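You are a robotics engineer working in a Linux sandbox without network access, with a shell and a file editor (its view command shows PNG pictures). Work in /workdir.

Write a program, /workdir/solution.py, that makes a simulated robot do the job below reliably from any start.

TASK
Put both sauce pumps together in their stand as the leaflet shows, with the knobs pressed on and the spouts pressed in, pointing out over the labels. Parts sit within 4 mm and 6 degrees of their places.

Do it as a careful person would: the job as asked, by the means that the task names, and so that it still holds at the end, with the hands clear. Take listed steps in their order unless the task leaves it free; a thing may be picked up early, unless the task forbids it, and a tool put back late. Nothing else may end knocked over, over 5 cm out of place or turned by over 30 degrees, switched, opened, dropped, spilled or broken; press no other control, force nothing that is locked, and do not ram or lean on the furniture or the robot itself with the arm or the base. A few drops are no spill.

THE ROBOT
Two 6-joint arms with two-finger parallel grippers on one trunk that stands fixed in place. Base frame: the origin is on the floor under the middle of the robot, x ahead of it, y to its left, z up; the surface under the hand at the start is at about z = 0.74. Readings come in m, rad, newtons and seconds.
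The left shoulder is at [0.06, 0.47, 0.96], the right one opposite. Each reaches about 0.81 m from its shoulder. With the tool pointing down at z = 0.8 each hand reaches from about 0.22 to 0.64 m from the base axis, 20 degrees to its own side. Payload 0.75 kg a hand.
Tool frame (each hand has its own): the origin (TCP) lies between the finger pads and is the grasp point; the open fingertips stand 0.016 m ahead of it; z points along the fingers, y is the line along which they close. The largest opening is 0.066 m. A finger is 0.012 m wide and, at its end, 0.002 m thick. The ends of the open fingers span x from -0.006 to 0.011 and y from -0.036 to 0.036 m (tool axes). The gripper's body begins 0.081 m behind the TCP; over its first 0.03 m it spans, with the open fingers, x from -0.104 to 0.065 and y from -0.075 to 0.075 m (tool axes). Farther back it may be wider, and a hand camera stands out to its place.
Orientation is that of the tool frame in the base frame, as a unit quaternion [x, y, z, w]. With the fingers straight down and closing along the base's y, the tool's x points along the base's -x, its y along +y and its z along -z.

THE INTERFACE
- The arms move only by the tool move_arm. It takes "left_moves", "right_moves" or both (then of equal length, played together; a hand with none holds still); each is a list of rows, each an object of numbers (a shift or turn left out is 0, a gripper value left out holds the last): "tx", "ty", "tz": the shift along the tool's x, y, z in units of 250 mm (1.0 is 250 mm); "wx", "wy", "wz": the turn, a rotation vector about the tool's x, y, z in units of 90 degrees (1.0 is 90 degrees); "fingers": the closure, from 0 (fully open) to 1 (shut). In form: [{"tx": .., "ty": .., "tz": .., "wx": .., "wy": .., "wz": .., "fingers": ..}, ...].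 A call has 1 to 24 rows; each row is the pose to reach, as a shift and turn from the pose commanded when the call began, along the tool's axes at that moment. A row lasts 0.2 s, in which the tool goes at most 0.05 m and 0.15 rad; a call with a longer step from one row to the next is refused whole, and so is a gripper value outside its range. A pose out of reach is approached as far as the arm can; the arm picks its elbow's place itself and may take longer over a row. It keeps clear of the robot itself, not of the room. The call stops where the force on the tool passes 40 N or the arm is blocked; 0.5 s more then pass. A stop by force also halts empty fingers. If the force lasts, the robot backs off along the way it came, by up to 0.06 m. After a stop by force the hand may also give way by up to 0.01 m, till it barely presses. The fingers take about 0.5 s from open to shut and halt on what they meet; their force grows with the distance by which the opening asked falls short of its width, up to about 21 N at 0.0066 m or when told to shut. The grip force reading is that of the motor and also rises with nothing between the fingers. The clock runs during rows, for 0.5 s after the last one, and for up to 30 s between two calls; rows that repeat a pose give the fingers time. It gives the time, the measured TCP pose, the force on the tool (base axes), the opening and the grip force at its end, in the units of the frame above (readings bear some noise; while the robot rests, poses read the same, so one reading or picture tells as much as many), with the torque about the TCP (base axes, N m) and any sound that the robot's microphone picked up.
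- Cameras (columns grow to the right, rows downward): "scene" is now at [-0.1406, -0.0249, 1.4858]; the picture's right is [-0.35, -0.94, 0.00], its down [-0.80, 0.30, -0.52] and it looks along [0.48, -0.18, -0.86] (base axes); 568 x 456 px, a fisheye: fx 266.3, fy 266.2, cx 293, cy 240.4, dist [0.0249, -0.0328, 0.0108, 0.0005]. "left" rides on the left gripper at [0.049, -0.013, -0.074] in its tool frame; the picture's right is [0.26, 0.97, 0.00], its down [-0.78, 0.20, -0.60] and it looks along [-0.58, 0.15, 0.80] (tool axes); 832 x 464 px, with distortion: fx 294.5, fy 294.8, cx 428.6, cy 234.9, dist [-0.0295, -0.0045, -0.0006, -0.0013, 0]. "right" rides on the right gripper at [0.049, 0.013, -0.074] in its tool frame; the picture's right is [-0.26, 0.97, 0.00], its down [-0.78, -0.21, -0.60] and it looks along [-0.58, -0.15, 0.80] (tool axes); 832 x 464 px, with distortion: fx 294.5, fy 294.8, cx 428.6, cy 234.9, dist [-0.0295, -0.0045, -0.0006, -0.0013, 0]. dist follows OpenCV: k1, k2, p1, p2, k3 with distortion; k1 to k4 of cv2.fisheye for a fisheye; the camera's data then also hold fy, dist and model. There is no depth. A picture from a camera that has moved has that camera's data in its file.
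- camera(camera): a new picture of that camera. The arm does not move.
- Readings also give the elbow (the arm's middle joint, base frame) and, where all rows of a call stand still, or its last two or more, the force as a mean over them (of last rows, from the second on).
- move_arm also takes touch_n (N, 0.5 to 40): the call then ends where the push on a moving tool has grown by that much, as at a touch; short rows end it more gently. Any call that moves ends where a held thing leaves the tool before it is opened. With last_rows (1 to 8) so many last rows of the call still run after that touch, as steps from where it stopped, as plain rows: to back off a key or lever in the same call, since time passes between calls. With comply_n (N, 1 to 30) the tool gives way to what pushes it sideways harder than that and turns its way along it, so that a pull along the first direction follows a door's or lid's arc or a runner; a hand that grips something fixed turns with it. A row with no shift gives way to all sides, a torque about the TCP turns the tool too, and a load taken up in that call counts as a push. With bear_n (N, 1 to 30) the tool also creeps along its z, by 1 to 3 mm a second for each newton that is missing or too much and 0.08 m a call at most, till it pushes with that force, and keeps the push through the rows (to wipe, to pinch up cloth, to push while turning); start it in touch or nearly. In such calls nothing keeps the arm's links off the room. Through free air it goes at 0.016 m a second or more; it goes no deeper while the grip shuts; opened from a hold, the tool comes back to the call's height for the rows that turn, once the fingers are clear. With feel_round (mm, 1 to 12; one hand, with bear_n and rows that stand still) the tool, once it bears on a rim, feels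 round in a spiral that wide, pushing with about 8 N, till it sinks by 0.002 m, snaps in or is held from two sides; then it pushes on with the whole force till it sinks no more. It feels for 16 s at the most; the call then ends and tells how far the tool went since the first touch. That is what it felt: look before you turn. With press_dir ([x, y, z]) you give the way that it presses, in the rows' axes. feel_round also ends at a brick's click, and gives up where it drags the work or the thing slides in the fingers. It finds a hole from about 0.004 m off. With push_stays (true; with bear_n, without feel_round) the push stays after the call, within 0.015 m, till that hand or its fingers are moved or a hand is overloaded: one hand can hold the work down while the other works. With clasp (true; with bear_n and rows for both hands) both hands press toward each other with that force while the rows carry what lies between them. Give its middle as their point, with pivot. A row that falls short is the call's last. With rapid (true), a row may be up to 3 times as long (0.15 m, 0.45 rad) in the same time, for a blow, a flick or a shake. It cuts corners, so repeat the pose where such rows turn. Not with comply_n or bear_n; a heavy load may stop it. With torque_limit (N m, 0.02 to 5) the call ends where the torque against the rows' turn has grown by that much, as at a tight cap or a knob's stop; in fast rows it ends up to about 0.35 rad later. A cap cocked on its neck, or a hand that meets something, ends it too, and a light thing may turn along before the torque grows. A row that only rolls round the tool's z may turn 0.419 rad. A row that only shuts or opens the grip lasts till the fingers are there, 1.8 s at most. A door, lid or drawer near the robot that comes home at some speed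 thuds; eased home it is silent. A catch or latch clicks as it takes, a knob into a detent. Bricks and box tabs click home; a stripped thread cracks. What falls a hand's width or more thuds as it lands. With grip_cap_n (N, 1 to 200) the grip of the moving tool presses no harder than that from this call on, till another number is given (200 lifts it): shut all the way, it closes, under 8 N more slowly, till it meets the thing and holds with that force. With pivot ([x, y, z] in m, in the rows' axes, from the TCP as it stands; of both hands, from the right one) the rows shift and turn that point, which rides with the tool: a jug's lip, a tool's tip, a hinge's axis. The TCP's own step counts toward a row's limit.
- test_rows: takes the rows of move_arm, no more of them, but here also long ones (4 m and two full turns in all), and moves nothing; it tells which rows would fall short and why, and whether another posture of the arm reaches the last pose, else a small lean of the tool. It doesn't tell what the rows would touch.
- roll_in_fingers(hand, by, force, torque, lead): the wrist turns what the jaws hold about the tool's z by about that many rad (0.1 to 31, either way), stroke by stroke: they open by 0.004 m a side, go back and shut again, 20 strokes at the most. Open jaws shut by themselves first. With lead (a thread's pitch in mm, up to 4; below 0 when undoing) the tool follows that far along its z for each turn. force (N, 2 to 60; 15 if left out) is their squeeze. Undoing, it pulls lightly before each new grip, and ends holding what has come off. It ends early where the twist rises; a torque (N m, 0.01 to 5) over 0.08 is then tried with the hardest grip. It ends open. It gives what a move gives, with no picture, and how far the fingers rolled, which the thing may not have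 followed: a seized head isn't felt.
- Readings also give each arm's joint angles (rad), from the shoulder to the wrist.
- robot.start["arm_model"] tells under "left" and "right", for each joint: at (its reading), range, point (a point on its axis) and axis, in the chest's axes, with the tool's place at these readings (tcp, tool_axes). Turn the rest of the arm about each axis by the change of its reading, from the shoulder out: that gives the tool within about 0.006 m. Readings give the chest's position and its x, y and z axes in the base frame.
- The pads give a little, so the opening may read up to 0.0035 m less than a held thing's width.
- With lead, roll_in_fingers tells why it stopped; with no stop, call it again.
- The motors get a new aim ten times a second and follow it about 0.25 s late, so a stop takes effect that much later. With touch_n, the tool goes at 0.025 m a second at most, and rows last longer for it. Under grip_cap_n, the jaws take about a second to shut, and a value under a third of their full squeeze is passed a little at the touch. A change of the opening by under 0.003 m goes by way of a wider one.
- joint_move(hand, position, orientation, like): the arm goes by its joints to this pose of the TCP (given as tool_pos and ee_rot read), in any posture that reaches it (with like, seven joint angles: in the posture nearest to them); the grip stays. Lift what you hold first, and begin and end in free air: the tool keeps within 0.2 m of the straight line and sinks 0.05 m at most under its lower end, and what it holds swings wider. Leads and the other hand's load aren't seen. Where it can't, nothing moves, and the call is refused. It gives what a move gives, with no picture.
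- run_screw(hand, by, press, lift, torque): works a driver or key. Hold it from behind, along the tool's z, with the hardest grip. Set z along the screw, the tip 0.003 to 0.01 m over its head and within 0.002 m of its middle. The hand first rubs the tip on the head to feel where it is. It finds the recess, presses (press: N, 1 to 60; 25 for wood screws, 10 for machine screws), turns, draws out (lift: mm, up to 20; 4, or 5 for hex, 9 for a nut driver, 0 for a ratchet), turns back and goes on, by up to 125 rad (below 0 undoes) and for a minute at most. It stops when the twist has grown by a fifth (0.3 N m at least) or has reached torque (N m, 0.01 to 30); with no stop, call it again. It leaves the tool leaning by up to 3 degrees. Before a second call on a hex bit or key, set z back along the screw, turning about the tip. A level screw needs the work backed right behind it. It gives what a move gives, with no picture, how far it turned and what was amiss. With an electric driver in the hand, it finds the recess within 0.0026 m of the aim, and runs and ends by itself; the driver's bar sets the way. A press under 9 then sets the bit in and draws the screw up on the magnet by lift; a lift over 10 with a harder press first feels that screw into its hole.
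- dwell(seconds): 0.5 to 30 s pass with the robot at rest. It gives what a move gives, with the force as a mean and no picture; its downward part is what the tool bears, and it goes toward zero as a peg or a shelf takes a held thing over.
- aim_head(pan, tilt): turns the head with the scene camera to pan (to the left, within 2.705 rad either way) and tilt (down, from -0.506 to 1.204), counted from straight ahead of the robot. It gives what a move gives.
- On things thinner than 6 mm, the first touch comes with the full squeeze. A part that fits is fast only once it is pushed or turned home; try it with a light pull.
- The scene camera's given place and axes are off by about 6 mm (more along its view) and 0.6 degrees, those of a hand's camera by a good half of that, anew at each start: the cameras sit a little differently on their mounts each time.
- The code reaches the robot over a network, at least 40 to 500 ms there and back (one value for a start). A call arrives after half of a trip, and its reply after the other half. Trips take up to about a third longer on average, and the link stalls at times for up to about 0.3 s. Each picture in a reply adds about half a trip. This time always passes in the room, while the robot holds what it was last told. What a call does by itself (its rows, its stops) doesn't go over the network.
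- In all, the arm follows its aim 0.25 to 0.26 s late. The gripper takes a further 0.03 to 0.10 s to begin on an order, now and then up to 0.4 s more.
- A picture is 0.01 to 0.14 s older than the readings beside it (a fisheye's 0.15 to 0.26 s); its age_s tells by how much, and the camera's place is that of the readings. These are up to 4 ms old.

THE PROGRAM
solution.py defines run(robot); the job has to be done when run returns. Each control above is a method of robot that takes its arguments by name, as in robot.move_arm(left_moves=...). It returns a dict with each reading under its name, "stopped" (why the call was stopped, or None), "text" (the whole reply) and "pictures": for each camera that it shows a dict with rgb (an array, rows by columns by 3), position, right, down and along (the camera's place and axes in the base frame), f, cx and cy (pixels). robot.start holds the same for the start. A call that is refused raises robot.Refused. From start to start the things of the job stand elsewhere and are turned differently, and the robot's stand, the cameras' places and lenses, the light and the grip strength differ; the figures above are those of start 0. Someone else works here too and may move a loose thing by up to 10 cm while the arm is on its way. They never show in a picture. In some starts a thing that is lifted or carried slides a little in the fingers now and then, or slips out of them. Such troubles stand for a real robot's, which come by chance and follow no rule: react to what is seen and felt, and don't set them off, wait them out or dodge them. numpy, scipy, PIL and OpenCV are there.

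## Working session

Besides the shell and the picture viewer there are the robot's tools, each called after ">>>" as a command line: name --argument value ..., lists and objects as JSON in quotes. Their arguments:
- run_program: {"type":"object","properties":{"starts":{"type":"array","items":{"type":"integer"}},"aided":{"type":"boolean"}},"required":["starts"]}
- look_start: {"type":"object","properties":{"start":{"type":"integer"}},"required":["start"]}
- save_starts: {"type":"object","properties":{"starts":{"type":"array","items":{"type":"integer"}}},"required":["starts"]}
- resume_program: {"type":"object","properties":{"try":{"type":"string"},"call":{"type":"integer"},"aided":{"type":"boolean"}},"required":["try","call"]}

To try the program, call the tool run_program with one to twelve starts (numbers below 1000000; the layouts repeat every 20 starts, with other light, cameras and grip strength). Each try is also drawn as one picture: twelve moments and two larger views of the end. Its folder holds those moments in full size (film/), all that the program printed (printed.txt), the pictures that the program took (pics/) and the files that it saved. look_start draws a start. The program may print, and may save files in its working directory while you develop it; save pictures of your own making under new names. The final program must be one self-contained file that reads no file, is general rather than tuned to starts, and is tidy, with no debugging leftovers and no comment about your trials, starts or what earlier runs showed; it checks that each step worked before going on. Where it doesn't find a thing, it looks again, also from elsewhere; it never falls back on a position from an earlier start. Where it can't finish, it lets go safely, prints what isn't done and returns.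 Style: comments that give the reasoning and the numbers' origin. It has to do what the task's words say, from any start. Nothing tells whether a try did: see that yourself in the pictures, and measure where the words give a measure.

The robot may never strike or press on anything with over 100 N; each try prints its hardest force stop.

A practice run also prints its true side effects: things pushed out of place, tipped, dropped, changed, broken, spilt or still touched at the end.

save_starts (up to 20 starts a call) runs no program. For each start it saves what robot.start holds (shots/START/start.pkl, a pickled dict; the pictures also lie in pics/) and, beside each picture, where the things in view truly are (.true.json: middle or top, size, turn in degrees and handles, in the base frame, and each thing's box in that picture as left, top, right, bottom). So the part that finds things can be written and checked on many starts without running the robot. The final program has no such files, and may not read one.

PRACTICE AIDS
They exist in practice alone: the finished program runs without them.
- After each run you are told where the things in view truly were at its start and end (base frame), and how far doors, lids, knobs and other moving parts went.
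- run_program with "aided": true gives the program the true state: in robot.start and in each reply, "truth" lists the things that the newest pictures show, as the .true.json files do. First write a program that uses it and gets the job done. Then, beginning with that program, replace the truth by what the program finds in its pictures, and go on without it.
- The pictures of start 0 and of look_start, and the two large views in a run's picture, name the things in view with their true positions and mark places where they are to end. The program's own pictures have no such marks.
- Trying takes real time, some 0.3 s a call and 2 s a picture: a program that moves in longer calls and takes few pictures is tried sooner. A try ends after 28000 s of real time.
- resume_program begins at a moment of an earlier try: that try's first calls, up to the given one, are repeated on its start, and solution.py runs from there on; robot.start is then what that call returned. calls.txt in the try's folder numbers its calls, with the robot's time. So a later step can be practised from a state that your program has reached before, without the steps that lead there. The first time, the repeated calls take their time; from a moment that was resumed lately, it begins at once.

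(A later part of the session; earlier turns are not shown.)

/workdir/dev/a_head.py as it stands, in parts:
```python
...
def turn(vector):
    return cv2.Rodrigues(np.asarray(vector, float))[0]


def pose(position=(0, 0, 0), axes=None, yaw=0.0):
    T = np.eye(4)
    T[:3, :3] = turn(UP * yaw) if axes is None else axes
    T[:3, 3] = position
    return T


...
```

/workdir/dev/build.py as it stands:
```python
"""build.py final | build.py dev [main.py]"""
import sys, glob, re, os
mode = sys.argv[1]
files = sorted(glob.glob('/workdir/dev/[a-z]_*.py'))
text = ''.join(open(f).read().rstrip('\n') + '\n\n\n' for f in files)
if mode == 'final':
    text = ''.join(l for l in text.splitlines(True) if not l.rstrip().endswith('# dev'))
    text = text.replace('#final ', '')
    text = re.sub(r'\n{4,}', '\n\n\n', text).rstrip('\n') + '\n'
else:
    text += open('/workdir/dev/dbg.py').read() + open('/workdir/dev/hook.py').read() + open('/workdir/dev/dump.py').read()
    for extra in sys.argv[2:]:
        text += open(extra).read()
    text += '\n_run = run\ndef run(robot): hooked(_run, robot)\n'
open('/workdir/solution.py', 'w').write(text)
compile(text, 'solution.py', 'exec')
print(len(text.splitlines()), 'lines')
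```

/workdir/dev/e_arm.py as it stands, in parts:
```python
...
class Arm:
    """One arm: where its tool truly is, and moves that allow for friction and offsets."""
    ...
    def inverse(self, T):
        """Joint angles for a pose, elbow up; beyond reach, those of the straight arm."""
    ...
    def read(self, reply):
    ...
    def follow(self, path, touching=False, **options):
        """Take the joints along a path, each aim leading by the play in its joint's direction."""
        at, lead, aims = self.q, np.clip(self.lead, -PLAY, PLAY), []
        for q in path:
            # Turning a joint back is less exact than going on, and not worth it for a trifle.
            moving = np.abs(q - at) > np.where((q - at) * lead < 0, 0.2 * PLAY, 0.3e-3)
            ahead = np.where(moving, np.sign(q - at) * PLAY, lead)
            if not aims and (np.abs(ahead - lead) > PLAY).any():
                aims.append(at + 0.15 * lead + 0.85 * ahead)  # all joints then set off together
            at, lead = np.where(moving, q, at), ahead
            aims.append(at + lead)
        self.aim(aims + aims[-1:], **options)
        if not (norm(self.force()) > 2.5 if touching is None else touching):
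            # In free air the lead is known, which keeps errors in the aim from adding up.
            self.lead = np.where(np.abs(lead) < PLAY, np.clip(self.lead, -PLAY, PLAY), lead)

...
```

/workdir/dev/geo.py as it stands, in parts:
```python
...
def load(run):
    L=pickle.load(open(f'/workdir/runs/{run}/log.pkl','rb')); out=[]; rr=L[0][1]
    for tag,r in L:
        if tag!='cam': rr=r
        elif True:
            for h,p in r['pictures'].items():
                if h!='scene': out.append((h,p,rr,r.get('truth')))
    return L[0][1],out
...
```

```bash
cd /workdir/dev; sed -i 's/if not (norm(self.force()) > 2.5 if touching is None else touching):/if not (self.force()[2] > 2.5 if touching is None else touching):/' e_arm.py; python build.py dev; cat /tmp/dry2.py | head -40
```

```text
1408 lines
exec(open('/tmp/dry.py').read().split("if __name__")[0]); exec(open('/workdir/dev/h_work.py').read())
def note(*a): pass
def save(b): pass
def tw(v): return np.r_[np.asarray(v[:3]) / MM, np.asarray(v[3:]) / DEG]
def setT(arm,T):
    Tm=arm.forward(arm.inverse(T))[0]
    arm.read(arm.reply|{arm.side+'_tool_pos':Tm[:3,3],arm.side+'_ee_rot':Rotation.from_matrix(Tm[:3,:3]).as_quat(),arm.side+'_mean force':0})
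def aim(self,aims,**k):
    setT(self,self.forward(aims[-1])[0]); self.lead=np.zeros(6)
def follow(self,path,touching=False,**k):
    aim(self,path); self.fingers(self.opening,True)
def fingers(self,o,keep=False):
    self.opening=o; g=o if o>0 else (self.gap if keep else W[0]); self.read(self.reply|{self.side+'_finger_gap':g})
Arm.aim=lambda s,a,**k:None; Arm.follow=follow; Arm.fingers=fingers; Bench.look=lambda *a:[]
W=[0]
oroute=Room.route
def route(self,goal):
    t0=time.time(); r=oroute(self,goal)
    print('   route',self.arm.side,[p[:3,3].round(2).tolist() for p in [self.arm.tool.T]+r],'end clr %.0f'%(1000*self.clearance(goal,self.arm.gap,self.arm.held)),'ease %.2f'%self.arm.ease(goal),'%.1fs'%(time.time()-t0)); return r
Room.route=route
for i in map(int,sys.argv[1:]):
    b=bench(i); b.stand.T=work_place(b); print(b.stand.at)
    for a in b.arms.values(): setT(a,pose((0.36,0.25*a.outward-0.05,0.99),tool_axes(0,0)))
    for part in b.parts.values():
        W[0]=part.facts.width; print(part.name); assemble(b,part)
```

```bash
cd /workdir/dev; sed -i "s/^def save(b): pass/def save(b): pass\ndef true_places(b): pass/; s/arm.side+'_mean force':0/arm.side+'_mean force':np.zeros(3)/" /tmp/dry2.py; export OMP_NUM_THREADS=1; timeout 500 python /tmp/dry2.py 0 2>&1 | tail -30 | cut -c1-200
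```

```text
lid of the red pump
   route right [[0.37, -0.22, 0.94], [0.39, -0.13, 0.94]] end clr 16 ease 0.32 0.0s
   route left [[0.37, 0.03, 0.93], [0.51, 0.3, 0.84]] end clr 16 ease 0.43 0.1s
   route left [[0.52, 0.3, 0.81], [0.52, 0.3, 0.94], [0.4, -0.0, 0.94], [0.4, -0.0, 0.94]] end clr 16 ease 0.39 0.2s
   route left [[0.4, -0.0, 0.91], [0.39, 0.13, 0.93]] end clr 16 ease 0.36 0.0s
lid of the yellow pump
   route left [[0.39, 0.13, 0.93], [0.3, -0.01, 0.95]] end clr 16 ease 0.31 0.0s
   route right [[0.39, -0.13, 0.94], [0.52, -0.4, 0.84]] end clr 16 ease 0.62 0.1s
   route right [[0.52, -0.4, 0.81], [0.52, -0.4, 0.94], [0.4, -0.1, 0.94], [0.4, -0.1, 0.94]] end clr 16 ease 0.55 0.2s
   route right [[0.4, -0.1, 0.91], [0.29, -0.16, 0.93]] end clr 16 ease 0.31 0.1s
spout of the red pump
   route right [[0.29, -0.16, 0.93], [0.39, -0.13, 0.94]] end clr 16 ease 0.32 0.1s
   route left [[0.3, -0.01, 0.95], [0.59, 0.22, 0.84]] end clr 16 ease 0.36 0.1s
   route left [[0.6, 0.22, 0.81], [0.6, 0.22, 0.94], [0.37, -0.0, 0.94], [0.37, -0.0, 0.91]] end clr 16 ease 0.48 0.3s
   route left [[0.37, -0.0, 0.92], [0.37, -0.0, 0.93], [0.39, 0.13, 0.93], [0.39, 0.13, 0.93]] end clr 16 ease 0.36 0.1s
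spout of the yellow pump
   route left [[0.39, 0.13, 0.93], [0.4, 0.03, 0.94]] end clr 16 ease 0.35 0.0s
   route right [[0.39, -0.13, 0.94], [0.6, -0.32, 0.84]] end clr 16 ease 0.42 0.1s
   route right [[0.6, -0.32, 0.81], [0.6, -0.32, 0.94], [0.37, -0.1, 0.94], [0.37, -0.1, 0.91]] end clr 16 ease 0.75 0.3s
   route right [[0.37, -0.1, 0.92], [0.37, -0.1, 0.93], [0.29, -0.16, 0.93], [0.29, -0.16, 0.93]] end clr 16 ease 0.31 0.1s
knob of the red pump
   route left [[0.4, 0.03, 0.94], [0.29, 0.08, 0.95]] end clr 16 ease 0.29 0.1s
   route right [[0.29, -0.16, 0.93], [0.47, -0.32, 0.83]] end clr 16 ease 0.43 0.1s
   route right [[0.48, -0.32, 0.81], [0.48, -0.32, 0.93], [0.4, 0.0, 0.93], [0.4, 0.0, 0.93]] end clr 16 ease 0.23 0.3s
   route right [[0.4, 0.0, 0.94], [0.39, -0.13, 0.94]] end clr 16 ease 0.32 0.1s
knob of the yellow pump
   route right [[0.39, -0.13, 0.94], [0.37, -0.22, 0.94]] end clr 16 ease 0.34 0.0s
   route left [[0.29, 0.08, 0.95], [0.46, 0.21, 0.83]] end clr 16 ease 0.39 0.0s
   route left [[0.47, 0.22, 0.81], [0.47, 0.22, 0.93], [0.4, -0.1, 0.93], [0.4, -0.1, 0.93]] end clr 16 ease 0.29 0.1s
   route left [[0.4, -0.1, 0.94], [0.4, 0.03, 0.94]] end clr 16 ease 0.35 0.0s
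```

>>> run_program --starts '[0,2,3,4,5,6]' --aided true

```text
start 0: the program ran to its end; ended at 388 s after 239 calls; force stops 0; side effects: none; picture: runs/011_start0/film.png
truly, at the start (base frame, m): pump stand middle [0.525, -0.061, 0.765], turned -106.0 degrees; red jar middle [0.66, 0.3, 0.791], turned -90.0 degrees; pump barrel middle [0.685, 0.225, 0.788], turned -90.0 degrees; valve ball middle [0.465, 0.15, 0.762], turned -90.0 degrees; pump spring middle [0.54, 0.15, 0.762], turned -90.0 degrees; red piston middle [0.675, -0.25, 0.784], turned -90.0 degrees; pump lid middle [0.515, 0.3, 0.756], turned -90.0 degrees; yellow jar middle [0.66, -0.4, 0.791], turned -90.0 degrees; pump barrel middle [0.685, -0.325, 0.788], turned -90.0 degrees; valve ball middle [0.465, -0.25, 0.762], turned -90.0 degrees; pump spring middle [0.54, -0.25, 0.762], turned -90.0 degrees; yellow piston middle [0.675, 0.15, 0.784], turned -90.0 degrees; pump lid middle [0.515, -0.4, 0.756], turned -90.0 degrees; pump spout middle [0.579, 0.218, 0.77], turned -90.0 degrees; red knob middle [0.475, -0.318, 0.756], turned -90.0 degrees; pump spout middle [0.579, -0.318, 0.77], turned -90.0 degrees
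truly, at the end (base frame, m): pump stand middle [0.42, -0.042, 0.765], turned -87.0 degrees; red jar middle [0.417, 0.007, 0.795], turned -87.0 degrees; pump barrel middle [0.417, 0.007, 0.796], turned -161.0 degrees; pump spring middle [0.54, 0.15, 0.762], turned -90.0 degrees; red piston middle [0.675, -0.25, 0.784], turned -90.0 degrees; pump lid middle [0.515, 0.3, 0.756], turned -90.0 degrees; yellow jar middle [0.424, -0.091, 0.795], turned -87.0 degrees; pump barrel middle [0.425, -0.091, 0.796], turned -11.0 degrees; valve ball middle [0.425, -0.091, 0.764], turned -79.0 degrees; pump spring middle [0.54, -0.25, 0.762], turned -90.0 degrees; yellow piston middle [0.675, 0.15, 0.784], turned -90.0 degrees; pump lid middle [0.515, -0.4, 0.756], turned -90.0 degrees; pump spout middle [0.579, 0.218, 0.77], turned -90.0 degrees; red knob middle [0.475, -0.318, 0.756], turned -90.0 degrees; pump spout middle [0.579, -0.318, 0.77], turned -90.0 degrees; yellow knob middle [0.475, 0.218, 0.756], turned -90.0 degrees
^^^^^^^^^^^^
  File "solution.py", line 1106, in travel
    arm.move(*Room(bench, arm).route(goal))
              ~~~~~~~~~~~~~~~~~~~~~~^^^^^^
  File "solution.py", line 1003, in route
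    raise Trouble(f"the {arm.side} hand finds no clear way")
<run_path>.Trouble: the right hand finds no clear way

start 2: the program ran to its end; ended at 669 s after 380 calls; force stops 0; side effects: pumps lid0 is still touched; picture: runs/011_start2/film.png
truly, at the start (base frame, m): pump stand middle [0.557, -0.049, 0.765], turned -79.0 degrees; red jar middle [0.66, 0.3, 0.791], turned -90.0 degrees; pump barrel middle [0.685, 0.225, 0.788], turned -90.0 degrees; valve ball middle [0.465, 0.15, 0.762], turned -90.0 degrees; pump spring middle [0.54, 0.15, 0.762], turned -90.0 degrees; red piston middle [0.618, -0.238, 0.784], turned -84.0 degrees; pump lid middle [0.515, 0.3, 0.756], turned -90.0 degrees; yellow jar middle [0.618, -0.389, 0.791], turned -84.0 degrees; pump barrel middle [0.635, -0.312, 0.788], turned -84.0 degrees; valve ball middle [0.409, -0.26, 0.762], turned -84.0 degrees; pump spring middle [0.483, -0.252, 0.762], turned -84.0 degrees; yellow piston middle [0.675, 0.15, 0.784], turned -90.0 degrees; pump lid middle [0.474, -0.404, 0.756], turned -84.0 degrees; pump spout middle [0.579, 0.218, 0.77], turned -90.0 degrees; red knob middle [0.426, -0.327, 0.756], turned -84.0 degrees; pump spout middle [0.529, -0.316, 0.77], turned -84.0 degrees
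truly, at the end (base frame, m): pump stand middle [0.398, -0.054, 0.765], turned -89.0 degrees; red jar middle [0.397, -0.003, 0.795], turned -89.0 degrees; pump barrel middle [0.397, -0.003, 0.796], turned -157.0 degrees; red piston middle [0.398, -0.003, 0.85], turned -57.0 degrees; pump lid middle [0.397, -0.003, 0.902], turned -89.0 degrees; yellow jar middle [0.398, -0.103, 0.795], turned -89.0 degrees; pump barrel middle [0.386, -0.101, 0.804], turned -46.0 degrees; yellow piston middle [0.409, -0.084, 0.842], turned -122.0 degrees; pump lid middle [0.474, -0.404, 0.756], turned -84.0 degrees; pump spout middle [0.579, 0.218, 0.77], turned -90.0 degrees; red knob middle [0.426, -0.327, 0.756], turned -84.0 degrees; pump spout middle [0.529, -0.316, 0.77], turned -84.0 degrees; yellow knob middle [0.475, 0.218, 0.756], turned -90.0 degrees; sauce pump set parts tray middle [0.526, -0.328, 0.762], turned -84.0 degrees; sauce pump set parts tray middle [0.575, 0.23, 0.762], turned -90.0 degrees
(self.tool_at(gate, 5 * MM), apply(self.part.T, gate.own))
    ~~~~~~~~~~~~~~~^^^^^^^^^^^^^^^^^^^^^^^^^^^^^^^^^^^^^^^^^^^^^^^^^^^^^^^^^^
  File "solution.py", line 738, in settle
    raise Trouble(f"something is in the {self.side} hand's way")
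<run_path>.Trouble: something is in the left hand's way

start 3: the program ran to its end; ended at 842 s after 543 calls; force stops 0; side effects: pumps knob0 is still touched; picture: runs/011_start3/film.png
truly, at the start (base frame, m): pump stand middle [0.529, -0.056, 0.765], turned -75.0 degrees; red jar middle [0.653, 0.284, 0.791], turned -90.0 degrees; pump barrel middle [0.677, 0.209, 0.788], turned -90.0 degrees; valve ball middle [0.457, 0.136, 0.762], turned -90.0 degrees; pump spring middle [0.532, 0.135, 0.762], turned -90.0 degrees; red piston middle [0.655, -0.245, 0.784], turned -87.0 degrees; pump lid middle [0.508, 0.286, 0.756], turned -90.0 degrees; yellow jar middle [0.649, -0.396, 0.791], turned -87.0 degrees; pump barrel middle [0.669, -0.32, 0.788], turned -87.0 degrees; valve ball middle [0.445, -0.258, 0.762], turned -87.0 degrees; pump spring middle [0.52, -0.253, 0.762], turned -87.0 degrees; yellow piston middle [0.667, 0.134, 0.784], turned -90.0 degrees; pump lid middle [0.504, -0.404, 0.756], turned -87.0 degrees; pump spout middle [0.571, 0.203, 0.77], turned -90.0 degrees; red knob middle [0.459, -0.325, 0.756], turned -87.0 degrees; pump spout middle [0.563, -0.319, 0.77], turned -87.0 degrees
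truly, at the end (base frame, m): pump stand middle [0.391, -0.059, 0.765], turned -89.0 degrees; red jar middle [0.391, -0.008, 0.796], turned -89.0 degrees; red piston middle [0.392, -0.006, 0.864], turned -44.0 degrees; pump lid middle [0.392, -0.007, 0.849], turned -89.0 degrees; yellow jar middle [0.391, -0.109, 0.795], turned -90.0 degrees; yellow piston middle [0.391, -0.11, 0.85], turned -106.0 degrees; pump lid middle [0.39, -0.11, 0.848], turned -91.0 degrees; pump spout middle [0.34, -0.008, 0.873], turned -88.0 degrees; red knob middle [0.395, -0.004, 0.908], turned -57.0 degrees; pump spout middle [0.338, -0.109, 0.873], turned -91.0 degrees; yellow knob middle [0.467, 0.204, 0.756], turned -90.0 degrees; sauce pump set parts tray middle [0.567, 0.215, 0.762], turned -91.0 degrees; sauce pump set parts tray middle [0.559, -0.331, 0.762], turned -87.0 degrees
^^
  File "solution.py", line 1258, in carry_out
    self.enter(gate)
    ~~~~~~~~~~^^^^^^
  File "solution.py", line 1250, in enter
    raise Trouble(f"the {self.part.name} does not enter the {gate.thing.name}")
<run_path>.Trouble: the knob of the red pump does not enter the piston of the red pump

start 4: the program ran to its end; ended at 868 s after 582 calls; force stops 0; side effects: pumps knob1 is still touched; picture: runs/011_start4/film.png
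truly, at the start (base frame, m): pump stand middle [0.571, -0.053, 0.765], turned -119.0 degrees; red jar middle [0.66, 0.3, 0.791], turned -90.0 degrees; pump barrel middle [0.685, 0.225, 0.788], turned -90.0 degrees; valve ball middle [0.465, 0.15, 0.762], turned -90.0 degrees; pump spring middle [0.54, 0.15, 0.762], turned -90.0 degrees; red piston middle [0.629, -0.264, 0.784], turned -92.0 degrees; pump lid middle [0.515, 0.3, 0.756], turned -90.0 degrees; yellow jar middle [0.609, -0.413, 0.791], turned -92.0 degrees; pump barrel middle [0.636, -0.339, 0.788], turned -92.0 degrees; valve ball middle [0.419, -0.256, 0.762], turned -92.0 degrees; pump spring middle [0.494, -0.259, 0.762], turned -92.0 degrees; yellow piston middle [0.675, 0.15, 0.784], turned -90.0 degrees; pump lid middle [0.464, -0.408, 0.756], turned -92.0 degrees; pump spout middle [0.579, 0.218, 0.77], turned -90.0 degrees; red knob middle [0.427, -0.325, 0.756], turned -92.0 degrees; pump spout middle [0.53, -0.328, 0.77], turned -92.0 degrees
truly, at the end (base frame, m): pump stand middle [0.419, -0.048, 0.765], turned -89.0 degrees; red jar middle [0.418, 0.003, 0.795], turned -89.0 degrees; red piston middle [0.417, 0.003, 0.85], turned -62.0 degrees; pump lid middle [0.417, 0.003, 0.848], turned -89.0 degrees; yellow jar middle [0.421, -0.097, 0.795], turned -89.0 degrees; yellow piston middle [0.42, -0.096, 0.851], turned -119.0 degrees; pump lid middle [0.42, -0.097, 0.848], turned -89.0 degrees; pump spout middle [0.365, 0.003, 0.873], turned -90.0 degrees; red knob middle [0.417, 0.003, 0.894], turned -121.0 degrees; pump spout middle [0.368, -0.099, 0.873], turned -88.0 degrees; yellow knob middle [0.42, -0.096, 0.895], turned -60.0 degrees; sauce pump set parts tray middle [0.526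, -0.34, 0.762], turned -92.0 degrees; sauce pump set parts tray middle [0.575, 0.231, 0.762], turned -90.0 degrees; sauce pump set leaflet middle [0.858, -0.104, 0.873], turned -86.0 degrees
(self.tool_at(gate, 5 * MM), apply(self.part.T, gate.own))
    ~~~~~~~~~~~~~~~^^^^^^^^^^^^^^^^^^^^^^^^^^^^^^^^^^^^^^^^^^^^^^^^^^^^^^^^^^
  File "solution.py", line 738, in settle
    raise Trouble(f"something is in the {self.side} hand's way")
<run_path>.Trouble: something is in the left hand's way

start 5: the program ran to its end; ended at 185 s after 108 calls; force stops 0; side effects: none; picture: runs/011_start5/film.png
truly, at the start (base frame, m): pump stand middle [0.592, -0.041, 0.765], turned -78.0 degrees; red jar middle [0.66, 0.3, 0.791], turned -90.0 degrees; pump barrel middle [0.685, 0.225, 0.788], turned -90.0 degrees; valve ball middle [0.465, 0.15, 0.762], turned -90.0 degrees; pump spring middle [0.54, 0.15, 0.762], turned -90.0 degrees; red piston middle [0.641, -0.247, 0.784], turned -95.0 degrees; pump lid middle [0.515, 0.3, 0.756], turned -90.0 degrees; yellow jar middle [0.614, -0.395, 0.791], turned -95.0 degrees; pump barrel middle [0.645, -0.323, 0.788], turned -95.0 degrees; valve ball middle [0.432, -0.23, 0.762], turned -95.0 degrees; pump spring middle [0.507, -0.236, 0.762], turned -95.0 degrees; yellow piston middle [0.675, 0.15, 0.784], turned -90.0 degrees; pump lid middle [0.469, -0.384, 0.756], turned -95.0 degrees; pump spout middle [0.579, 0.218, 0.77], turned -90.0 degrees; red knob middle [0.436, -0.299, 0.756], turned -95.0 degrees; pump spout middle [0.54, -0.307, 0.77], turned -95.0 degrees
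truly, at the end (base frame, m): pump stand middle [0.402, -0.04, 0.765], turned -91.0 degrees; red jar middle [0.402, 0.011, 0.795], turned -90.0 degrees; pump barrel middle [0.682, 0.226, 0.788], turned -86.0 degrees; pump spring middle [0.54, 0.15, 0.762], turned -90.0 degrees; pump lid middle [0.515, 0.3, 0.756], turned -90.0 degrees; yellow jar middle [0.402, -0.089, 0.795], turned -90.0 degrees; yellow piston middle [0.675, 0.15, 0.784], turned -90.0 degrees; pump lid middle [0.469, -0.384, 0.756], turned -95.0 degrees; pump spout middle [0.579, 0.218, 0.77], turned -90.0 degrees; red knob middle [0.436, -0.299, 0.756], turned -95.0 degrees; yellow knob middle [0.475, 0.218, 0.756], turned -90.0 degrees; sauce pump set parts tray middle [0.575, 0.23, 0.762], turned -90.0 degrees; sauce pump set parts tray middle [0.535, -0.319, 0.762], turned -95.0 degrees; sauce pump set leaflet middle [0.856, -0.048, 0.873], turned -87.0 degrees
2, in follow
    self.aim(aims + aims[-1:], **options)
    ~~~~~~~~^^^^^^^^^^^^^^^^^^^^^^^^^^^^^
  File "solution.py", line 723, in aim
    raise Trouble(self.reply["stopped"])
<run_path>.Trouble: stopped in row 1 (left hand): the held thing left the tool; the commanded pose is now the measured one

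start 6: the program ran to its end; ended at 57 s after 22 calls; force stops 1, the hardest at 40 N; side effects: none; picture: runs/011_start6/film.png
truly, at the start (base frame, m): pump stand middle [0.572, -0.059, 0.765], turned -98.0 degrees; red jar middle [0.654, 0.309, 0.791], turned -91.0 degrees; pump barrel middle [0.678, 0.233, 0.788], turned -91.0 degrees; valve ball middle [0.457, 0.161, 0.762], turned -91.0 degrees; pump spring middle [0.532, 0.16, 0.762], turned -91.0 degrees; red piston middle [0.665, -0.251, 0.784], turned -88.0 degrees; pump lid middle [0.509, 0.31, 0.756], turned -91.0 degrees; yellow jar middle [0.655, -0.401, 0.791], turned -88.0 degrees; pump barrel middle [0.677, -0.325, 0.788], turned -88.0 degrees; valve ball middle [0.455, -0.258, 0.762], turned -88.0 degrees; pump spring middle [0.53, -0.255, 0.762], turned -88.0 degrees; yellow piston middle [0.667, 0.158, 0.784], turned -91.0 degrees; pump lid middle [0.51, -0.406, 0.756], turned -88.0 degrees; pump spout middle [0.572, 0.228, 0.77], turned -91.0 degrees; red knob middle [0.467, -0.326, 0.756], turned -88.0 degrees; pump spout middle [0.571, -0.322, 0.77], turned -88.0 degrees
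truly, at the end (base frame, m): pump stand middle [0.64, -0.034, 0.765], turned -101.0 degrees; red jar middle [0.654, 0.309, 0.791], turned -91.0 degrees; pump barrel middle [0.678, 0.233, 0.788], turned -91.0 degrees; valve ball middle [0.457, 0.161, 0.762], turned -91.0 degrees; pump spring middle [0.532, 0.16, 0.762], turned -91.0 degrees; red piston middle [0.665, -0.251, 0.784], turned -88.0 degrees; pump lid middle [0.509, 0.31, 0.756], turned -91.0 degrees; yellow jar middle [0.655, -0.401, 0.791], turned -88.0 degrees; pump barrel middle [0.677, -0.325, 0.788], turned -88.0 degrees; pump spring middle [0.53, -0.255, 0.762], turned -88.0 degrees; yellow piston middle [0.667, 0.158, 0.784], turned -91.0 degrees; pump lid middle [0.51, -0.406, 0.756], turned -88.0 degrees; pump spout middle [0.572, 0.228, 0.77], turned -91.0 degrees; pump spout middle [0.571, -0.322, 0.77], turned -88.0 degrees; yellow knob middle [0.468, 0.229, 0.756], turned -91.0 degrees; sauce pump set leaflet middle [0.859, -0.091, 0.873], turned -88.0 degrees
 ~~~~~~~~^^^^^^^^^^^^^^^^^^^^^^^^^^^^^
  File "solution.py", line 723, in aim
    raise Trouble(self.reply["stopped"])
<run_path>.Trouble: stopped in row 5 (right hand): the force on the tool passed its limit at 40 N (the readings are from after the stop); the commanded pose is now the measured one
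```

```bash
cd /workdir; cat > dev/n.sh <<'E'
#!/bin/bash
# n.sh run from to [-v pattern] : notes of a run between two call numbers, compact
awk -v a=$2 -v b=$3 '/^\[[0-9]+ t=/{n=substr($1,2)+0} (n>=a && n<=b)' /workdir/runs/$1/notes.txt | sed -E 's/ t=[0-9]+ r=[0-9]+//; s/ sd \[[^]]*\]//; s/  +/ /g; s/\[ /[/g; s/ \]/]/g; s/ of the (.)[a-z]* pump/-\1/g; s/([0-9]\.[0-9])[0-9]/\1/g' | grep -vE "${4:-^\$}"
E
dev/n.sh 011_start4 90 600 'hand \[|settle|approach|saved|lifted|\] (jar|barrel|stand|grip)[-a-z]* \[|at grasp' | cut -c1-210 | awk '/=====/{k++} k>=2' | head -150
```

```text
[149] ===== barrel-y
[149] plan right lean 10.0 [0.2 1.0 0.8 -0. 1.1 0.0] [0.7 0.8 1.2 0.1 0.9 -0.5]
[157] gap 0.006 moved [-0.6 -0.6 1.4 -0.1 -0.5 -0.1]
[161] seen [-3.8 5.0 29.1] [0.2 -0.2 -0.] pad [-1.7 -0.2 79.6]
[162] down 12.0 [2.0 -2.6 11.3] [-0.7 -0.1 -0.1]
[165] seen [0.4 -0.4 5.2] [-0.0 0.0 0.] pad [-1.6 -0.2 79.5]
[166] down -1.8 [1.7 -0.8 -1.7] [-0.2 -0.9 0.]
[167] down -8.8 [-1.1 0.5 -9.0] [1. -1.3 -0.6]
[168] down -9.0 [1.0 0.5 -10.2] [-2.3 -1.2 -1.8]
[169] down 30.8 [0.7 -0.1 32.9] [0.1 0.6 -0.8]
[170] down 12.0 [-0.0 -0.0 12.6] [0.3 -0.3 -0.4]
[173] seen [0.1 -1.0 3.7] [-0.6 0.3 0.] pad [-1.5 -0.3 79.4]
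[174] down -3.3 [-0.5 0.4 -4.7] [-0.2 0.3 -0.3]
[175] down -9.0 [0.2 -1.1 -8.5] [0.8 -0.8 -0.7]
[176] down -20.0 [-0.0 0.8 -19.8] [0.7 -0.2 2.]
[177] press 4 [0.3 1.2 -20.3] [2.1 1.4 10.4] [0.8 24.1 7.3 -4.3 9.4 5.6]
[180] seen [-0.5 0.1 -19.8] [-0.5 0.3 0.] pad [-1.4 -0.3 79.2]
[180] above seat [-0.5 0.0 0.1 -0.5 0.3 0.]
[185] placed [-0.2 0.2 0.1 -0.2 -0.0 0.0]
[185] truth red jar [0 51 55] t0 z8-103; barrel [-1 51 56] t0 z12-100; yellow jar [1 -49 55] t0 z8-103; barrel [1 -48 56] t0 z12-100
[185] ===== ball-r
[185] plan left lean 10.0 [-0.6 0.9 1.3 -0.0 0.7 0.1] [-0.9 1.1 0.8 0.0 0.9 -0.1]
[188] ball-r [0.1 -0.0 -0. 0. 0. 0.0] [0.9 17.]
[190] ball-r [-0.0 0.0 -0. 0. 0. -0.0] [0.9 23.]
[195] gap 0.046 moved [-0.5 1.1 0.8 -0.2 -0.3 -0.1]
[199] seen [-2.0 -0.9 24.3] [-0.1 0.6 -0.] pad [-0.8 0.7 10.9]
[200] down 12.0 [1.3 -0.7 11.2] [1. -0.8 0.3]
[206] seen [1.8 -1.0 5.4] [-0.4 -0.3 -0.] pad [-0.9 0.8 10.9]
[212] seen [-0.4 0.3 4.9] [0.4 0.1 0.] pad [-1.0 0.8 11.0]
[213] down -1.0 [-0.1 -0.9 -0.5] [0.2 -1.4 1.]
[214] down -1.0 [0.0 0.9 -3.4] [0.7 -1.5 0.3]
[219] ball-r [0. 0. -0. -0. -0. 0.] [0. 0.]
[219] placed [-0. 0. -0. -0. 0. 0.]
[219] truth red jar [0 51 55] t0 z8-103; barrel [-1 51 56] t0 z12-100; yellow jar [1 -49 55] t0 z8-103; barrel [1 -48 56] t0 z12-100
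[219] ===== ball-y
[219] plan right lean 0.0 [0.5 0.7 1.6 -0. 0.7 0.0] [0.8 1. 1.0 -0. 1.0 -0.2]
[222] ball-y [0.2 0.0 0. -0. 0. -0.] [0.9 8.]
[224] ball-y [-0.1 -0.1 -0. 0. -0. -0.0] [1. 28.]
[226] gap 0.045 moved [-0.0 0.0 0.7 0.1 -0.1 -0.1]
[230] seen [-1.6 -0.5 23.8] [0.1 0.0 -0.] pad [-0.2 0.0 11.3]
[231] down 12.0 [-0.1 0.7 10.7] [1.1 0.3 1.9]
[234] seen [-0.8 0.0 4.9] [0.1 0.0 -0.] pad [-0. 0.1 11.2]
[235] down -1.0 [2. -1.5 0.2] [0.5 0.2 2.]
[236] down -1.0 [-1.3 -2.0 -6.4] [-3.2 -2.3 0.5]
[241] ball-y [-0. 0. -0. 0. 0. -0.] [0. 0.]
[241] placed [-0. 0. -0. 0. -0. -0.]
[241] truth red jar [0 51 55] t0 z8-103; barrel [-1 51 56] t0 z12-100; yellow jar [1 -49 55] t0 z8-103; barrel [1 -48 56] t0 z12-100
[241] ===== spring-r
[241] plan left lean 15.0 [-0.6 1.0 1.0 0.0 0.8 -0.0] [-0.9 1.0 0.9 -0.0 0.8 0.1]
[244] spring-r [0.1 0.0 -0. -0. 0. -0.0] [0.5 121.9]
[246] spring-r [-0.2 0.0 -0. 0. 0. 0.1] [0.5 294.4]
[248] gap 0.022 moved [2.4 -1. 0.3 -0.2 -0.1 -0.1]
[252] seen [-3.2 -2.5 25.5] [1.4 -0.3 -0.0] pad [2.8 -1.1 29.1]
[253] down 12.0 [4.1 3.2 11.6] [4.9 -6.4 -0.9]
[259] seen [1.5 -1.2 6.3] [-0.5 -0.5 -0.] pad [2.9 -1.2 28.9]
[265] seen [-0.1 0.9 4.4] [0.1 0.0 -0.] pad [2.9 -1.1 28.9]
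[266] down -2.6 [-0.4 -0.6 0.2] [0.6 -0.9 1.6]
[267] down -9.0 [-0.8 0.0 -9.7] [-0.1 0.6 0.8]
[268] down -16.0 [1.2 0.3 -15.7] [0.6 -0.4 0.6]
[273] spring-r [0. 0. -0. 0. 0. 0.] [0. 0.]
[273] placed [-0. 0. -0. -0. 0. 0.]
[273] truth red jar [0 51 55] t0 z8-103; barrel [0 51 56] t0 z12-100; yellow jar [1 -49 55] t0 z8-103; barrel [1 -48 56] t0 z12-100
[273] ===== spring-y
[273] plan right lean 0.0 [0.4 0.8 1.3 -0. 0.9 -0.0] [0.8 0.9 1.0 0. 1.1 0.0]
[276] spring-y [0.4 0.2 -0. -0. -0. -0.0] [0.6 149.]
[278] spring-y [-0.3 -0.2 -0. -0. 0. -0.1] [0.5 173.]
[280] gap 0.022 moved [-0.3 -1.0 -2.5 0.1 0.4 -0.1]
[284] seen [-1.8 -0.6 16.3] [-1.8 1.3 0.0] pad [-2.1 -1.0 27.7]
[285] down 12.0 [0.3 0.5 15.3] [4.6 4.9 -1.2]
[291] seen [-0.4 -1.8 3.2] [-0.1 -0.1 -0.] pad [-2.5 -1.2 28.3]
[295] seen [0.1 0.4 5.3] [-0.1 0.1 0.] pad [-2.7 -1.3 28.5]
[296] down -1.7 [1.2 1.0 -1.7] [-0.8 0.6 1.5]
[297] down -8.7 [-0.7 -0.2 -10.1] [1.2 1. 1.5]
[298] down -9.0 [-0.6 -1.0 -9.5] [-2.5 -2.7 -0.3]
[299] down -16.0 [0.5 1.1 -13.7] [0.7 0.8 2.]
[304] spring-y [-0. 0. -0. -0. -0. 0.] [0. 0.]
[304] placed [-0. 0. -0. 0. -0. 0.]
[304] truth red jar [0 51 55] t0 z8-103; barrel [0 51 56] t0 z12-100; yellow jar [1 -49 55] t0 z8-103; barrel [1 -48 56] t0 z12-100; spring [1 -47 52] t0 z34-70
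[304] ===== piston-r
[304] plan right lean 15.0 [0.3 1.0 0.8 0.0 0.9 -0.1] [0.9 0.9 0.8 0.0 1.0 -0.1]
[307] piston-r [0.2 -0.1 -0. -0. -0. -0.] [0.8 87.7]
[309] piston-r [0.0 -0.1 -0. 0. -0. 0.0] [0.8 117.6]
[311] gap 0.006 moved [1.2 0.1 0.5 -0.1 -0.0 0.0]
[315] seen [-4.1 4.1 24.6] [0.6 0.0 -0.] pad [0.0 -0.0 64.2]
[316] down 12.0 [4.0 -1.4 13.2] [-0.8 -0.8 0.9]
[321] seen [0.0 0.2 6.5] [0.3 -0.2 -0.] pad [0.1 -0.0 64.1]
[322] down -0.5 [-0.9 -0.2 -1.3] [-1.8 -1.7 0.9]
[323] down -7.5 [-0.0 1.1 -7.] [0.7 1.8 1.]
[324] down -9.0 [-0.7 0.3 -9.9] [6.1 5.9 -0.8]
[325] down -22.0 [1.0 0.4 -21.4] [0. -0.1 1.7]
[326] down -34.0 [0.9 1.0 -30.2] [-2.3 -4.1 6.2]
[327] down -42.0 [2.9 4.5 -30.2] [1.8 1.9 12.8]
[328] press 1 [1.7 3.3 -30.0] [-2.1 -2.6 2.4] [-0.7 14.6 13.4 1.3 -12.3 -2.5]
[331] seen [0.2 0.5 -29.0] [-1.0 0.4 0.0] pad [0.3 0.0 63.6]
[331] above seat [0.5 0.3 12.9 -1.0 0.4 0.0]
[336] piston-r [-0.2 0.2 2.5 -0.1 -0.0 -0.] [0.4 71.8]
[336] placed [-0.2 -0.1 2.5 0.0 -0.1 -0.]
[336] truth red jar [0 51 55] t0 z8-103; barrel [0 51 56] t0 z12-100; red piston [0 51 110] t0 z70-151; yellow jar [1 -49 55] t0 z8-103; barrel [1 -48 56] t0 z12-100; spring [1 -47 52] t0 z34-70
[336] ===== piston-y
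[336] plan left lean 35.0 [-0.4 1.2 0.6 -0.0 0.6 0.0] [-1.0 1.0 0.8 -0.0 0.6 0.0]
[339] piston-y [0.2 0.1 -0. -0. -0. 0.0] [0.8 108.7]
[341] piston-y [0.1 -0.0 -0. -0. -0. 0.0] [0.8 132.9]
[343] gap 0.007 moved [3.2 -1.2 1.1 0.0 -0.4 -0.3]
[347] seen [-2.2 -3.8 27.0] [-0.1 -0.1 -0.] pad [2.3 -1.4 64.4]
[348] down 12.0 [0.5 -0.1 9.3] [2. -2. 1.2]
[351] seen [-0.5 0.7 5.9] [-0.3 0.0 0.] pad [2.5 -1.5 64.3]
[352] down -1.1 [2.2 0.1 2.2] [-4. 6. -0.8]
[353] down -8.1 [-1.0 0.6 -6.7] [0.3 0. 1.1]
[354] down -9.0 [-1.4 -0.3 -9.3] [1.6 -1.9 1.2]
[355] down -21.3 [0.5 0.0 -20.5] [0.6 -1.2 1.5]
[356] down -33.3 [1.3 -1.0 -29.7] [-1.4 0.6 5.6]
[357] down -42.0 [2.8 -5.0 -29.7] [0. -0.1 8.4]
[358] press 1 [2.8 -4.9 -29.6] [-3.4 5.5 4.6] [0.4 15.3 13.1 -2.2 -4.5 2.9]
[361] seen [0.4 0.1 -29.9] [1.3 0. -0.0] pad [3.0 -1.6 64.6]
[361] above seat [0.8 -0.2 12.0 1.3 0. -0.0]
[366] piston-y [-0.3 0.4 1.5 -0.5 -0.3 -0.0] [0.4 77.6]
[366] placed [0.2 0.5 1.5 -0.5 0.2 -0.0]
[366] truth red jar [0 51 55] t0 z8-103; barrel [0 51 56] t0 z12-100; red piston [0 51 110] t0 z70-151; yellow jar [1 -49 55] t0 z8-103; barrel [1 -49 56] t0 z12-100; spring [1 -48 52] t0 z34-70; yellow piston 
[366] ===== lid-r
[366] plan left lean 15.0 [-0.3 0.7 1.5 -0.2 0.5 0.6] [-0.9 0.9 0.9 0.0 1.0 -0.1]
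[369] lid-r [0.7 -0.4 -0. 0. 0. -0.1] [0.8 217.0]
[371] lid-r [-0.0 -0.1 -0. 0. -0. 0.1] [0.8 277.3]
[376] gap 0.03 moved [0.8 1.6 1.7 0.2 -0.2 0.3]
[380] piston-r [0.0 -0.0 -0.2 0.1 0.4 -0.] [0.4 40.3]
[380] seen [-2.3 -2.5 26.0] [0.2 0.3 0.6] pad [0.0 -0.1 23.3]
[381] down 12.0 [2.5 -0.9 13.7] [4. -5.7 -0.7]
[387] piston-r [0.0 -0. -0.0 -0.0 -0.0 0.] [0.5 31.5]
[387] seen [0.4 -1.1 7.0] [-0.5 -0.3 0.2] pad [0.0 -0.1 23.3]
[388] down 0.0 [-0.6 0.8 -0.2] [0.1 -0.1 0.5]
[389] down -7.0 [-0.0 0.1 -6.7] [0.5 -1.6 1.1]
[390] down -9.0 [1.3 -0.1 -9.8] [0.5 -0.2 0.8]
[391] down 12.0 [-0.3 -1.1 12.2] [0.6 0.4 1.5]
[396] seen [0.1 -0. 5.4] [-0.2 -0.1 0.3] pad [0.0 -0.1 23.2]
[397] down -1.5 [-1.9 0.0 -1.1] [-2.7 4.1 0.2]
[398] down -7.0 [0.2 0.3 -5.5] [-1.4 0.7 0.9]
[399] down -7.0 [0.3 -0.0 -5.7] [-2.5 2.4 0.6]
[400] press 4 [0.2 -0.2 -6.1] [-1.8 1.8 8.] [1.5 24.2 10.6 -4.3 5.9 2.9]
[403] seen [0.6 0.0 -6.2] [0.3 0.2 -0.2] pad [0.0 -0.1 23.2]
[403] above seat [0.6 0.0 0.7 0.3 0.2 -0.2]
[408] lid-r [1.0 -0.5 0.5 0.3 0.2 -0.1] [0.8 258.7]
[408] placed [1.0 -0.5 0.5 0.3 0.2 -0.1]
[408] truth red jar [0 51 55] t0 z8-103; barrel [0 51 56] t0 z12-100; red piston [0 51 110] t0 z70-151; lid [0 51 108] t0 z96-121; yellow jar [1 -49 55] t0 z8-103; barrel [1 -49 56] t0 z12-100; spring [1 -48 52
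[408] ===== lid-y
[408] plan right lean 0.0 [0.1 0.7 1.6 -0. 0.7 -0.5] [0.8 0.8 1.0 0. 1.2 0.0]
[411] lid-y [0.4 -0.2 -0. -0. 0. -0.1] [0.9 266.2]
[413] lid-y [-0.0 0.0 -0. -0. -0. -0.0] [0.8 323.9]
[416] gap 0.034 moved [0.6 -1.2 -0.7 0.0 -0.0 0.1]
[420] piston-y [0.0 0.0 0.1 -0.0 0.1 0.] [0.4 37.]
[420] seen [-4.1 2.3 22.1] [0.3 0.7 0.3] pad [-0.0 -0.0 20.9]
[421] down 12.0 [2.3 -2.0 11.5] [0.8 0.4 1.2]
```

```bash
cat > /tmp/l1.py <<'E'
exec(open('/workdir/dev/looks.py').read())
class S: pass
def series(run):
    L=pickle.load(open(f'/workdir/runs/{run}/log.pkl','rb'))
    rb=S(); rb.start=pickle.load(open(sorted(glob.glob(f'/workdir/runs/{run}/state*'))[0],'rb'))['start']
    out={}
    for s in('left','right'):
        a=Arm(rb,s); C=None; rec=[]
        for n,nm,k,r in L:
            if nm=='joint_move' and k['hand']==s:
                C=pose(k['position'],Rotation.from_quat(k['orientation']).as_matrix()); a.read(r); q=a.q
            if nm=='move_arm' and s+'_moves' in k:
                Cs=[C@pose(np.array([w['tx'],w['ty'],w['tz']])*.25,turn(np.array([w['wx'],w['wy'],w['wz']])*np.pi/2)) for w in k[s+'_moves']]
                a.read(r); rec.append((n,a.inverse(C),np.array([a.inverse(c) for c in Cs]),q,a.q,np.array(r[s+'_ft_force']))); C=Cs[-1]; q=a.q
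        out[s]=rec
    return out
if __name__=='__main__':
    f=lambda v:' '.join('%6.1f'%x for x in v)
    for n,c0,cs,q0,q,F in series('011_start4')['left']:
        if 185<n<275: print(n,len(cs),f((q-q0)*1000),'| lead',f((cs[-1]-q)*1000),'|',F)
E
export OMP_NUM_THREADS=1; python /tmp/l1.py
```

```text
187 13  584.3  253.5 -213.2 -857.1  282.6 1374.2 | lead    1.7   -4.6  -16.1    0.2    2.0   -1.0 | [-3.9  1.7 -0.5]
189 6   -0.2   80.6    5.2    6.3  -92.1   -1.8 | lead   -5.3   -6.4    1.5    1.6   -1.8   -5.4 | [0.9 0.2 0.8]
191 5   -3.5   35.0   11.7   -9.3  -40.1   -0.1 | lead   -4.0   -1.6   -6.5   -0.7    0.2    1.6 | [0.6 0.5 1.7]
192 3   -0.4   10.0  -12.2    4.2    5.3    5.0 | lead    2.7   -6.6  -14.8    3.0    3.2   -0.4 | [-3.6  2.9  0.5]
193 3    0.8   -5.9   -1.6   -2.5    0.6   -4.0 | lead    3.3  -36.7    2.6   -0.8   -6.4   -2.5 | [ 4.3 -2.9 -1.9]
194 3   -0.5   -4.2   12.7    8.0   -9.0   -0.9 | lead    4.4  -32.5   -4.7   -2.6   -1.0    4.4 | [ 4.2 -3.6 -2.1]
195 2    2.4   -2.8    5.8   -8.6   -6.4    9.0 | lead    1.9  -29.7  -10.5    6.0    5.3   -4.6 | [ 2.2 -1.5 -0.2]
196 6    0.4  -59.3  -17.6    4.5   83.3   -2.3 | lead    1.8  -39.6  -10.7   -4.1   -0.3   -1.4 | [ 0.1 -0.1 -3.2]
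197 11 -269.5  146.3 -552.9   52.1  396.6 -303.6 | lead    1.7  -12.6   -7.4    2.5   -4.6   -3.7 | [-2.9  5.9  0.1]
200 4   -0.0    9.0   29.2   14.6  -48.9   -7.6 | lead    1.7  -14.2    4.4   -1.2   -3.2    0.9 | [ 1.  -0.8  0.3]
201 3    0.2   -0.8   17.2   -5.4   -9.5   11.7 | lead    1.5   -9.1   -0.5   -4.3   -4.8   -2.6 | [ 1.7 -1.7  1.1]
202 3    0.4    3.3   -2.1    3.3   -9.1   -8.8 | lead    1.1   -7.3  -15.4   -0.7    2.7   -5.3 | [-0.2  0.5  1.3]
203 3    0.2    1.9   -4.0   -4.1   16.2    0.7 | lead    0.4   -7.3  -14.4   -3.1   -0.0   -0.8 | [-3.2  5.1 -0.5]
204 3    0.3    2.8   -5.1    2.8  -10.2    0.2 | lead   -0.7  -10.1   -9.3    1.7   -4.5   -0.5 | [-1.3  1.1 -0.3]
207 3   -0.4   -0.1    2.3    1.6    3.3   -0.8 | lead   -2.0  -10.0  -11.6    0.4    6.8   -5.2 | [-0.6 -0.6 -0.7]
208 3   -0.0    1.8   -4.5  -10.1   10.9    0.3 | lead   -3.3  -11.8   -9.1    4.3    1.2   -6.3 | [-1.7  2.8  0.8]
209 3   -0.9    0.2    7.7   13.6   -9.5   -3.0 | lead   -3.6  -12.0   -2.4    4.5   -0.9   -4.4 | [-0.5  0.   0.7]
210 3   -2.6    0.6  -10.6   -0.7   11.7   -2.3 | lead   -1.3  -12.5   -9.1   -4.6   -2.6    3.9 | [-5.1  5.7  0.2]
213 3    0.2    0.4   19.0   -2.9  -30.5    1.5 | lead    5.2  -11.0    1.3   -4.5   -4.3    3.5 | [ 0.2 -1.4  1. ]
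214 3    2.9    2.7    4.1   -2.0   -0.5    2.7 | lead    3.4  -12.5   -2.8   -2.5    6.3   -3.6 | [ 0.7 -1.5  0.3]
215 2    0.9   -1.8    4.3   -1.2    3.6   -3.2 | lead    2.5  -10.7   -7.1   -1.3    2.6   -0.4 | [-2.   1.6  1.5]
216 6    1.8  -41.5  -63.2   -3.4  105.4    3.1 | lead    0.8  -33.8  -27.7    0.0    9.1    0.3 | [ 0.7 -0.5 -2.8]
217 11  295.9 -545.6  908.0 -653.3 -583.1 1272.9 | lead    2.2  -32.8    6.5  -10.7   -5.5    7.7 | [ 3.6 -2.4 -2.4]
220 11 -579.9  165.7 -214.2 1278.0  -47.8 -2167.5 | lead   -1.9    0.6  -22.7    7.7    7.6   -8.4 | [-0.9  4.1  0.3]
243 14  615.6  317.3 -369.8 -624.9  285.7  959.9 | lead    3.5   -2.6  -19.2   -4.6    1.9    4.5 | [-4.8  2.7  0.1]
245 6    1.8   83.6  -17.8  -11.7  -62.2   16.3 | lead    3.9   -4.8  -15.0   -7.1   -6.8    5.0 | [-4.3  3.2  0.6]
247 5    0.4   43.4   -9.5   -0.4  -33.8    0.9 | lead   -3.2   -8.8   -7.3    2.1  -12.4   -7.4 | [-3.5  2.5  2.1]
248 2    0.2    1.3   -3.2    0.4   -4.4   -2.0 | lead   -3.4  -10.0   -4.1    1.7   -8.0   -5.4 | [-4.8  2.9  1.5]
249 6   -2.6  -56.5  -10.1   -0.0   70.2   -5.1 | lead   -0.4  -42.7  -10.6   -3.3   -4.0    2.7 | [-0.6 -0.1 -2.8]
250 12 -323.2  -55.8 -204.1  -44.9  251.7  218.5 | lead    5.8  -14.0   -7.3   -6.5    0.7    7.3 | [-2.9  4.1 -1.4]
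253 4   27.9   -2.0   53.8  -35.5  -64.2   31.4 | lead    0.0  -47.3    8.1   -0.7   -9.3    2.4 | [ 4.9 -6.4 -0.9]
254 3  -16.3   -0.2   27.5    7.1  -28.4   -5.8 | lead   -0.2  -12.3   -3.2    3.1   -4.0   -0.2 | [0.2 0.2 1.9]
255 3    6.6   -0.1    0.3    2.1   -3.1    2.4 | lead    3.7   -8.3  -26.7   -5.6   10.5    3.1 | [0.3 0.2 0. ]
256 3    0.5    0.2  -12.2   -7.6    9.2   -0.4 | lead   -3.6   -4.5  -26.1   -1.4    9.8   -1.3 | [-3.6  6.1 -1.1]
257 3   -1.0    6.7   -7.0    2.5   -0.7    2.6 | lead   -4.6   -7.5  -19.0    5.1    3.7   -4.3 | [-3.1  4.9 -0.5]
260 3   -1.4    2.7   -5.1   -1.2   18.7   -2.9 | lead   -3.5   -4.6  -21.7    0.5    6.5   -2.6 | [-3.1  4.7 -0.3]
261 3   -0.3    6.4  -11.2    1.8    1.0   -1.1 | lead    3.3   -8.2  -13.2   -1.4   -3.8    4.2 | [-4.1  5.7 -0.2]
262 3    4.7   -2.3    9.1   -2.7   -4.7    7.1 | lead   -0.2  -40.4   -1.8   -0.2   -3.3   -0.1 | [ 6.  -6.4 -0.6]
263 3   -2.1   -2.6    3.4    0.6   -1.0   -2.2 | lead   -6.9  -39.0   -5.2    5.6   -2.3   -6.2 | [ 5.8 -6.3 -0.7]
266 3   -2.6    0.9   13.9    1.3  -23.2   -3.3 | lead   -4.2   -1.2   -8.7   -2.9    0.1    2.7 | [ 0.6 -0.9  1.6]
267 3    2.2   17.6    0.0   -6.2   -5.8    6.2 | lead    1.5   -5.5   -2.4   -0.7   -8.1    2.6 | [-0.1  0.6  0.8]
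268 3    0.8    7.0    8.1    5.4  -19.5    1.2 | lead    0.7   -9.0    5.6    0.4  -14.4    2.7 | [ 0.6 -0.4  0.6]
269 2   -0.1    0.3    1.2   -0.0   -1.5   -0.0 | lead    0.8   -9.3    4.5    0.4  -12.9    2.7 | [-0.4 -1.   1.3]
270 6    0.5  -43.4  -46.3    2.7   85.2   -2.9 | lead    0.3  -36.7  -23.4    1.2    9.8   -6.0 | [-0.4 -0.7 -2.2]
271 9  265.7 -494.9  796.3 -571.5 -422.9  943.9 | lead    2.6  -30.4    6.8   -8.9   -7.7    9.6 | [ 4.2 -2.3 -0.4]
274 11 -587.1  154.0 -166.5 1450.3  -98.0 -2321.4 | lead   -6.3   -5.2  -17.1    3.0    5.8   -4.4 | [-1.2  4.  -0.4]
```

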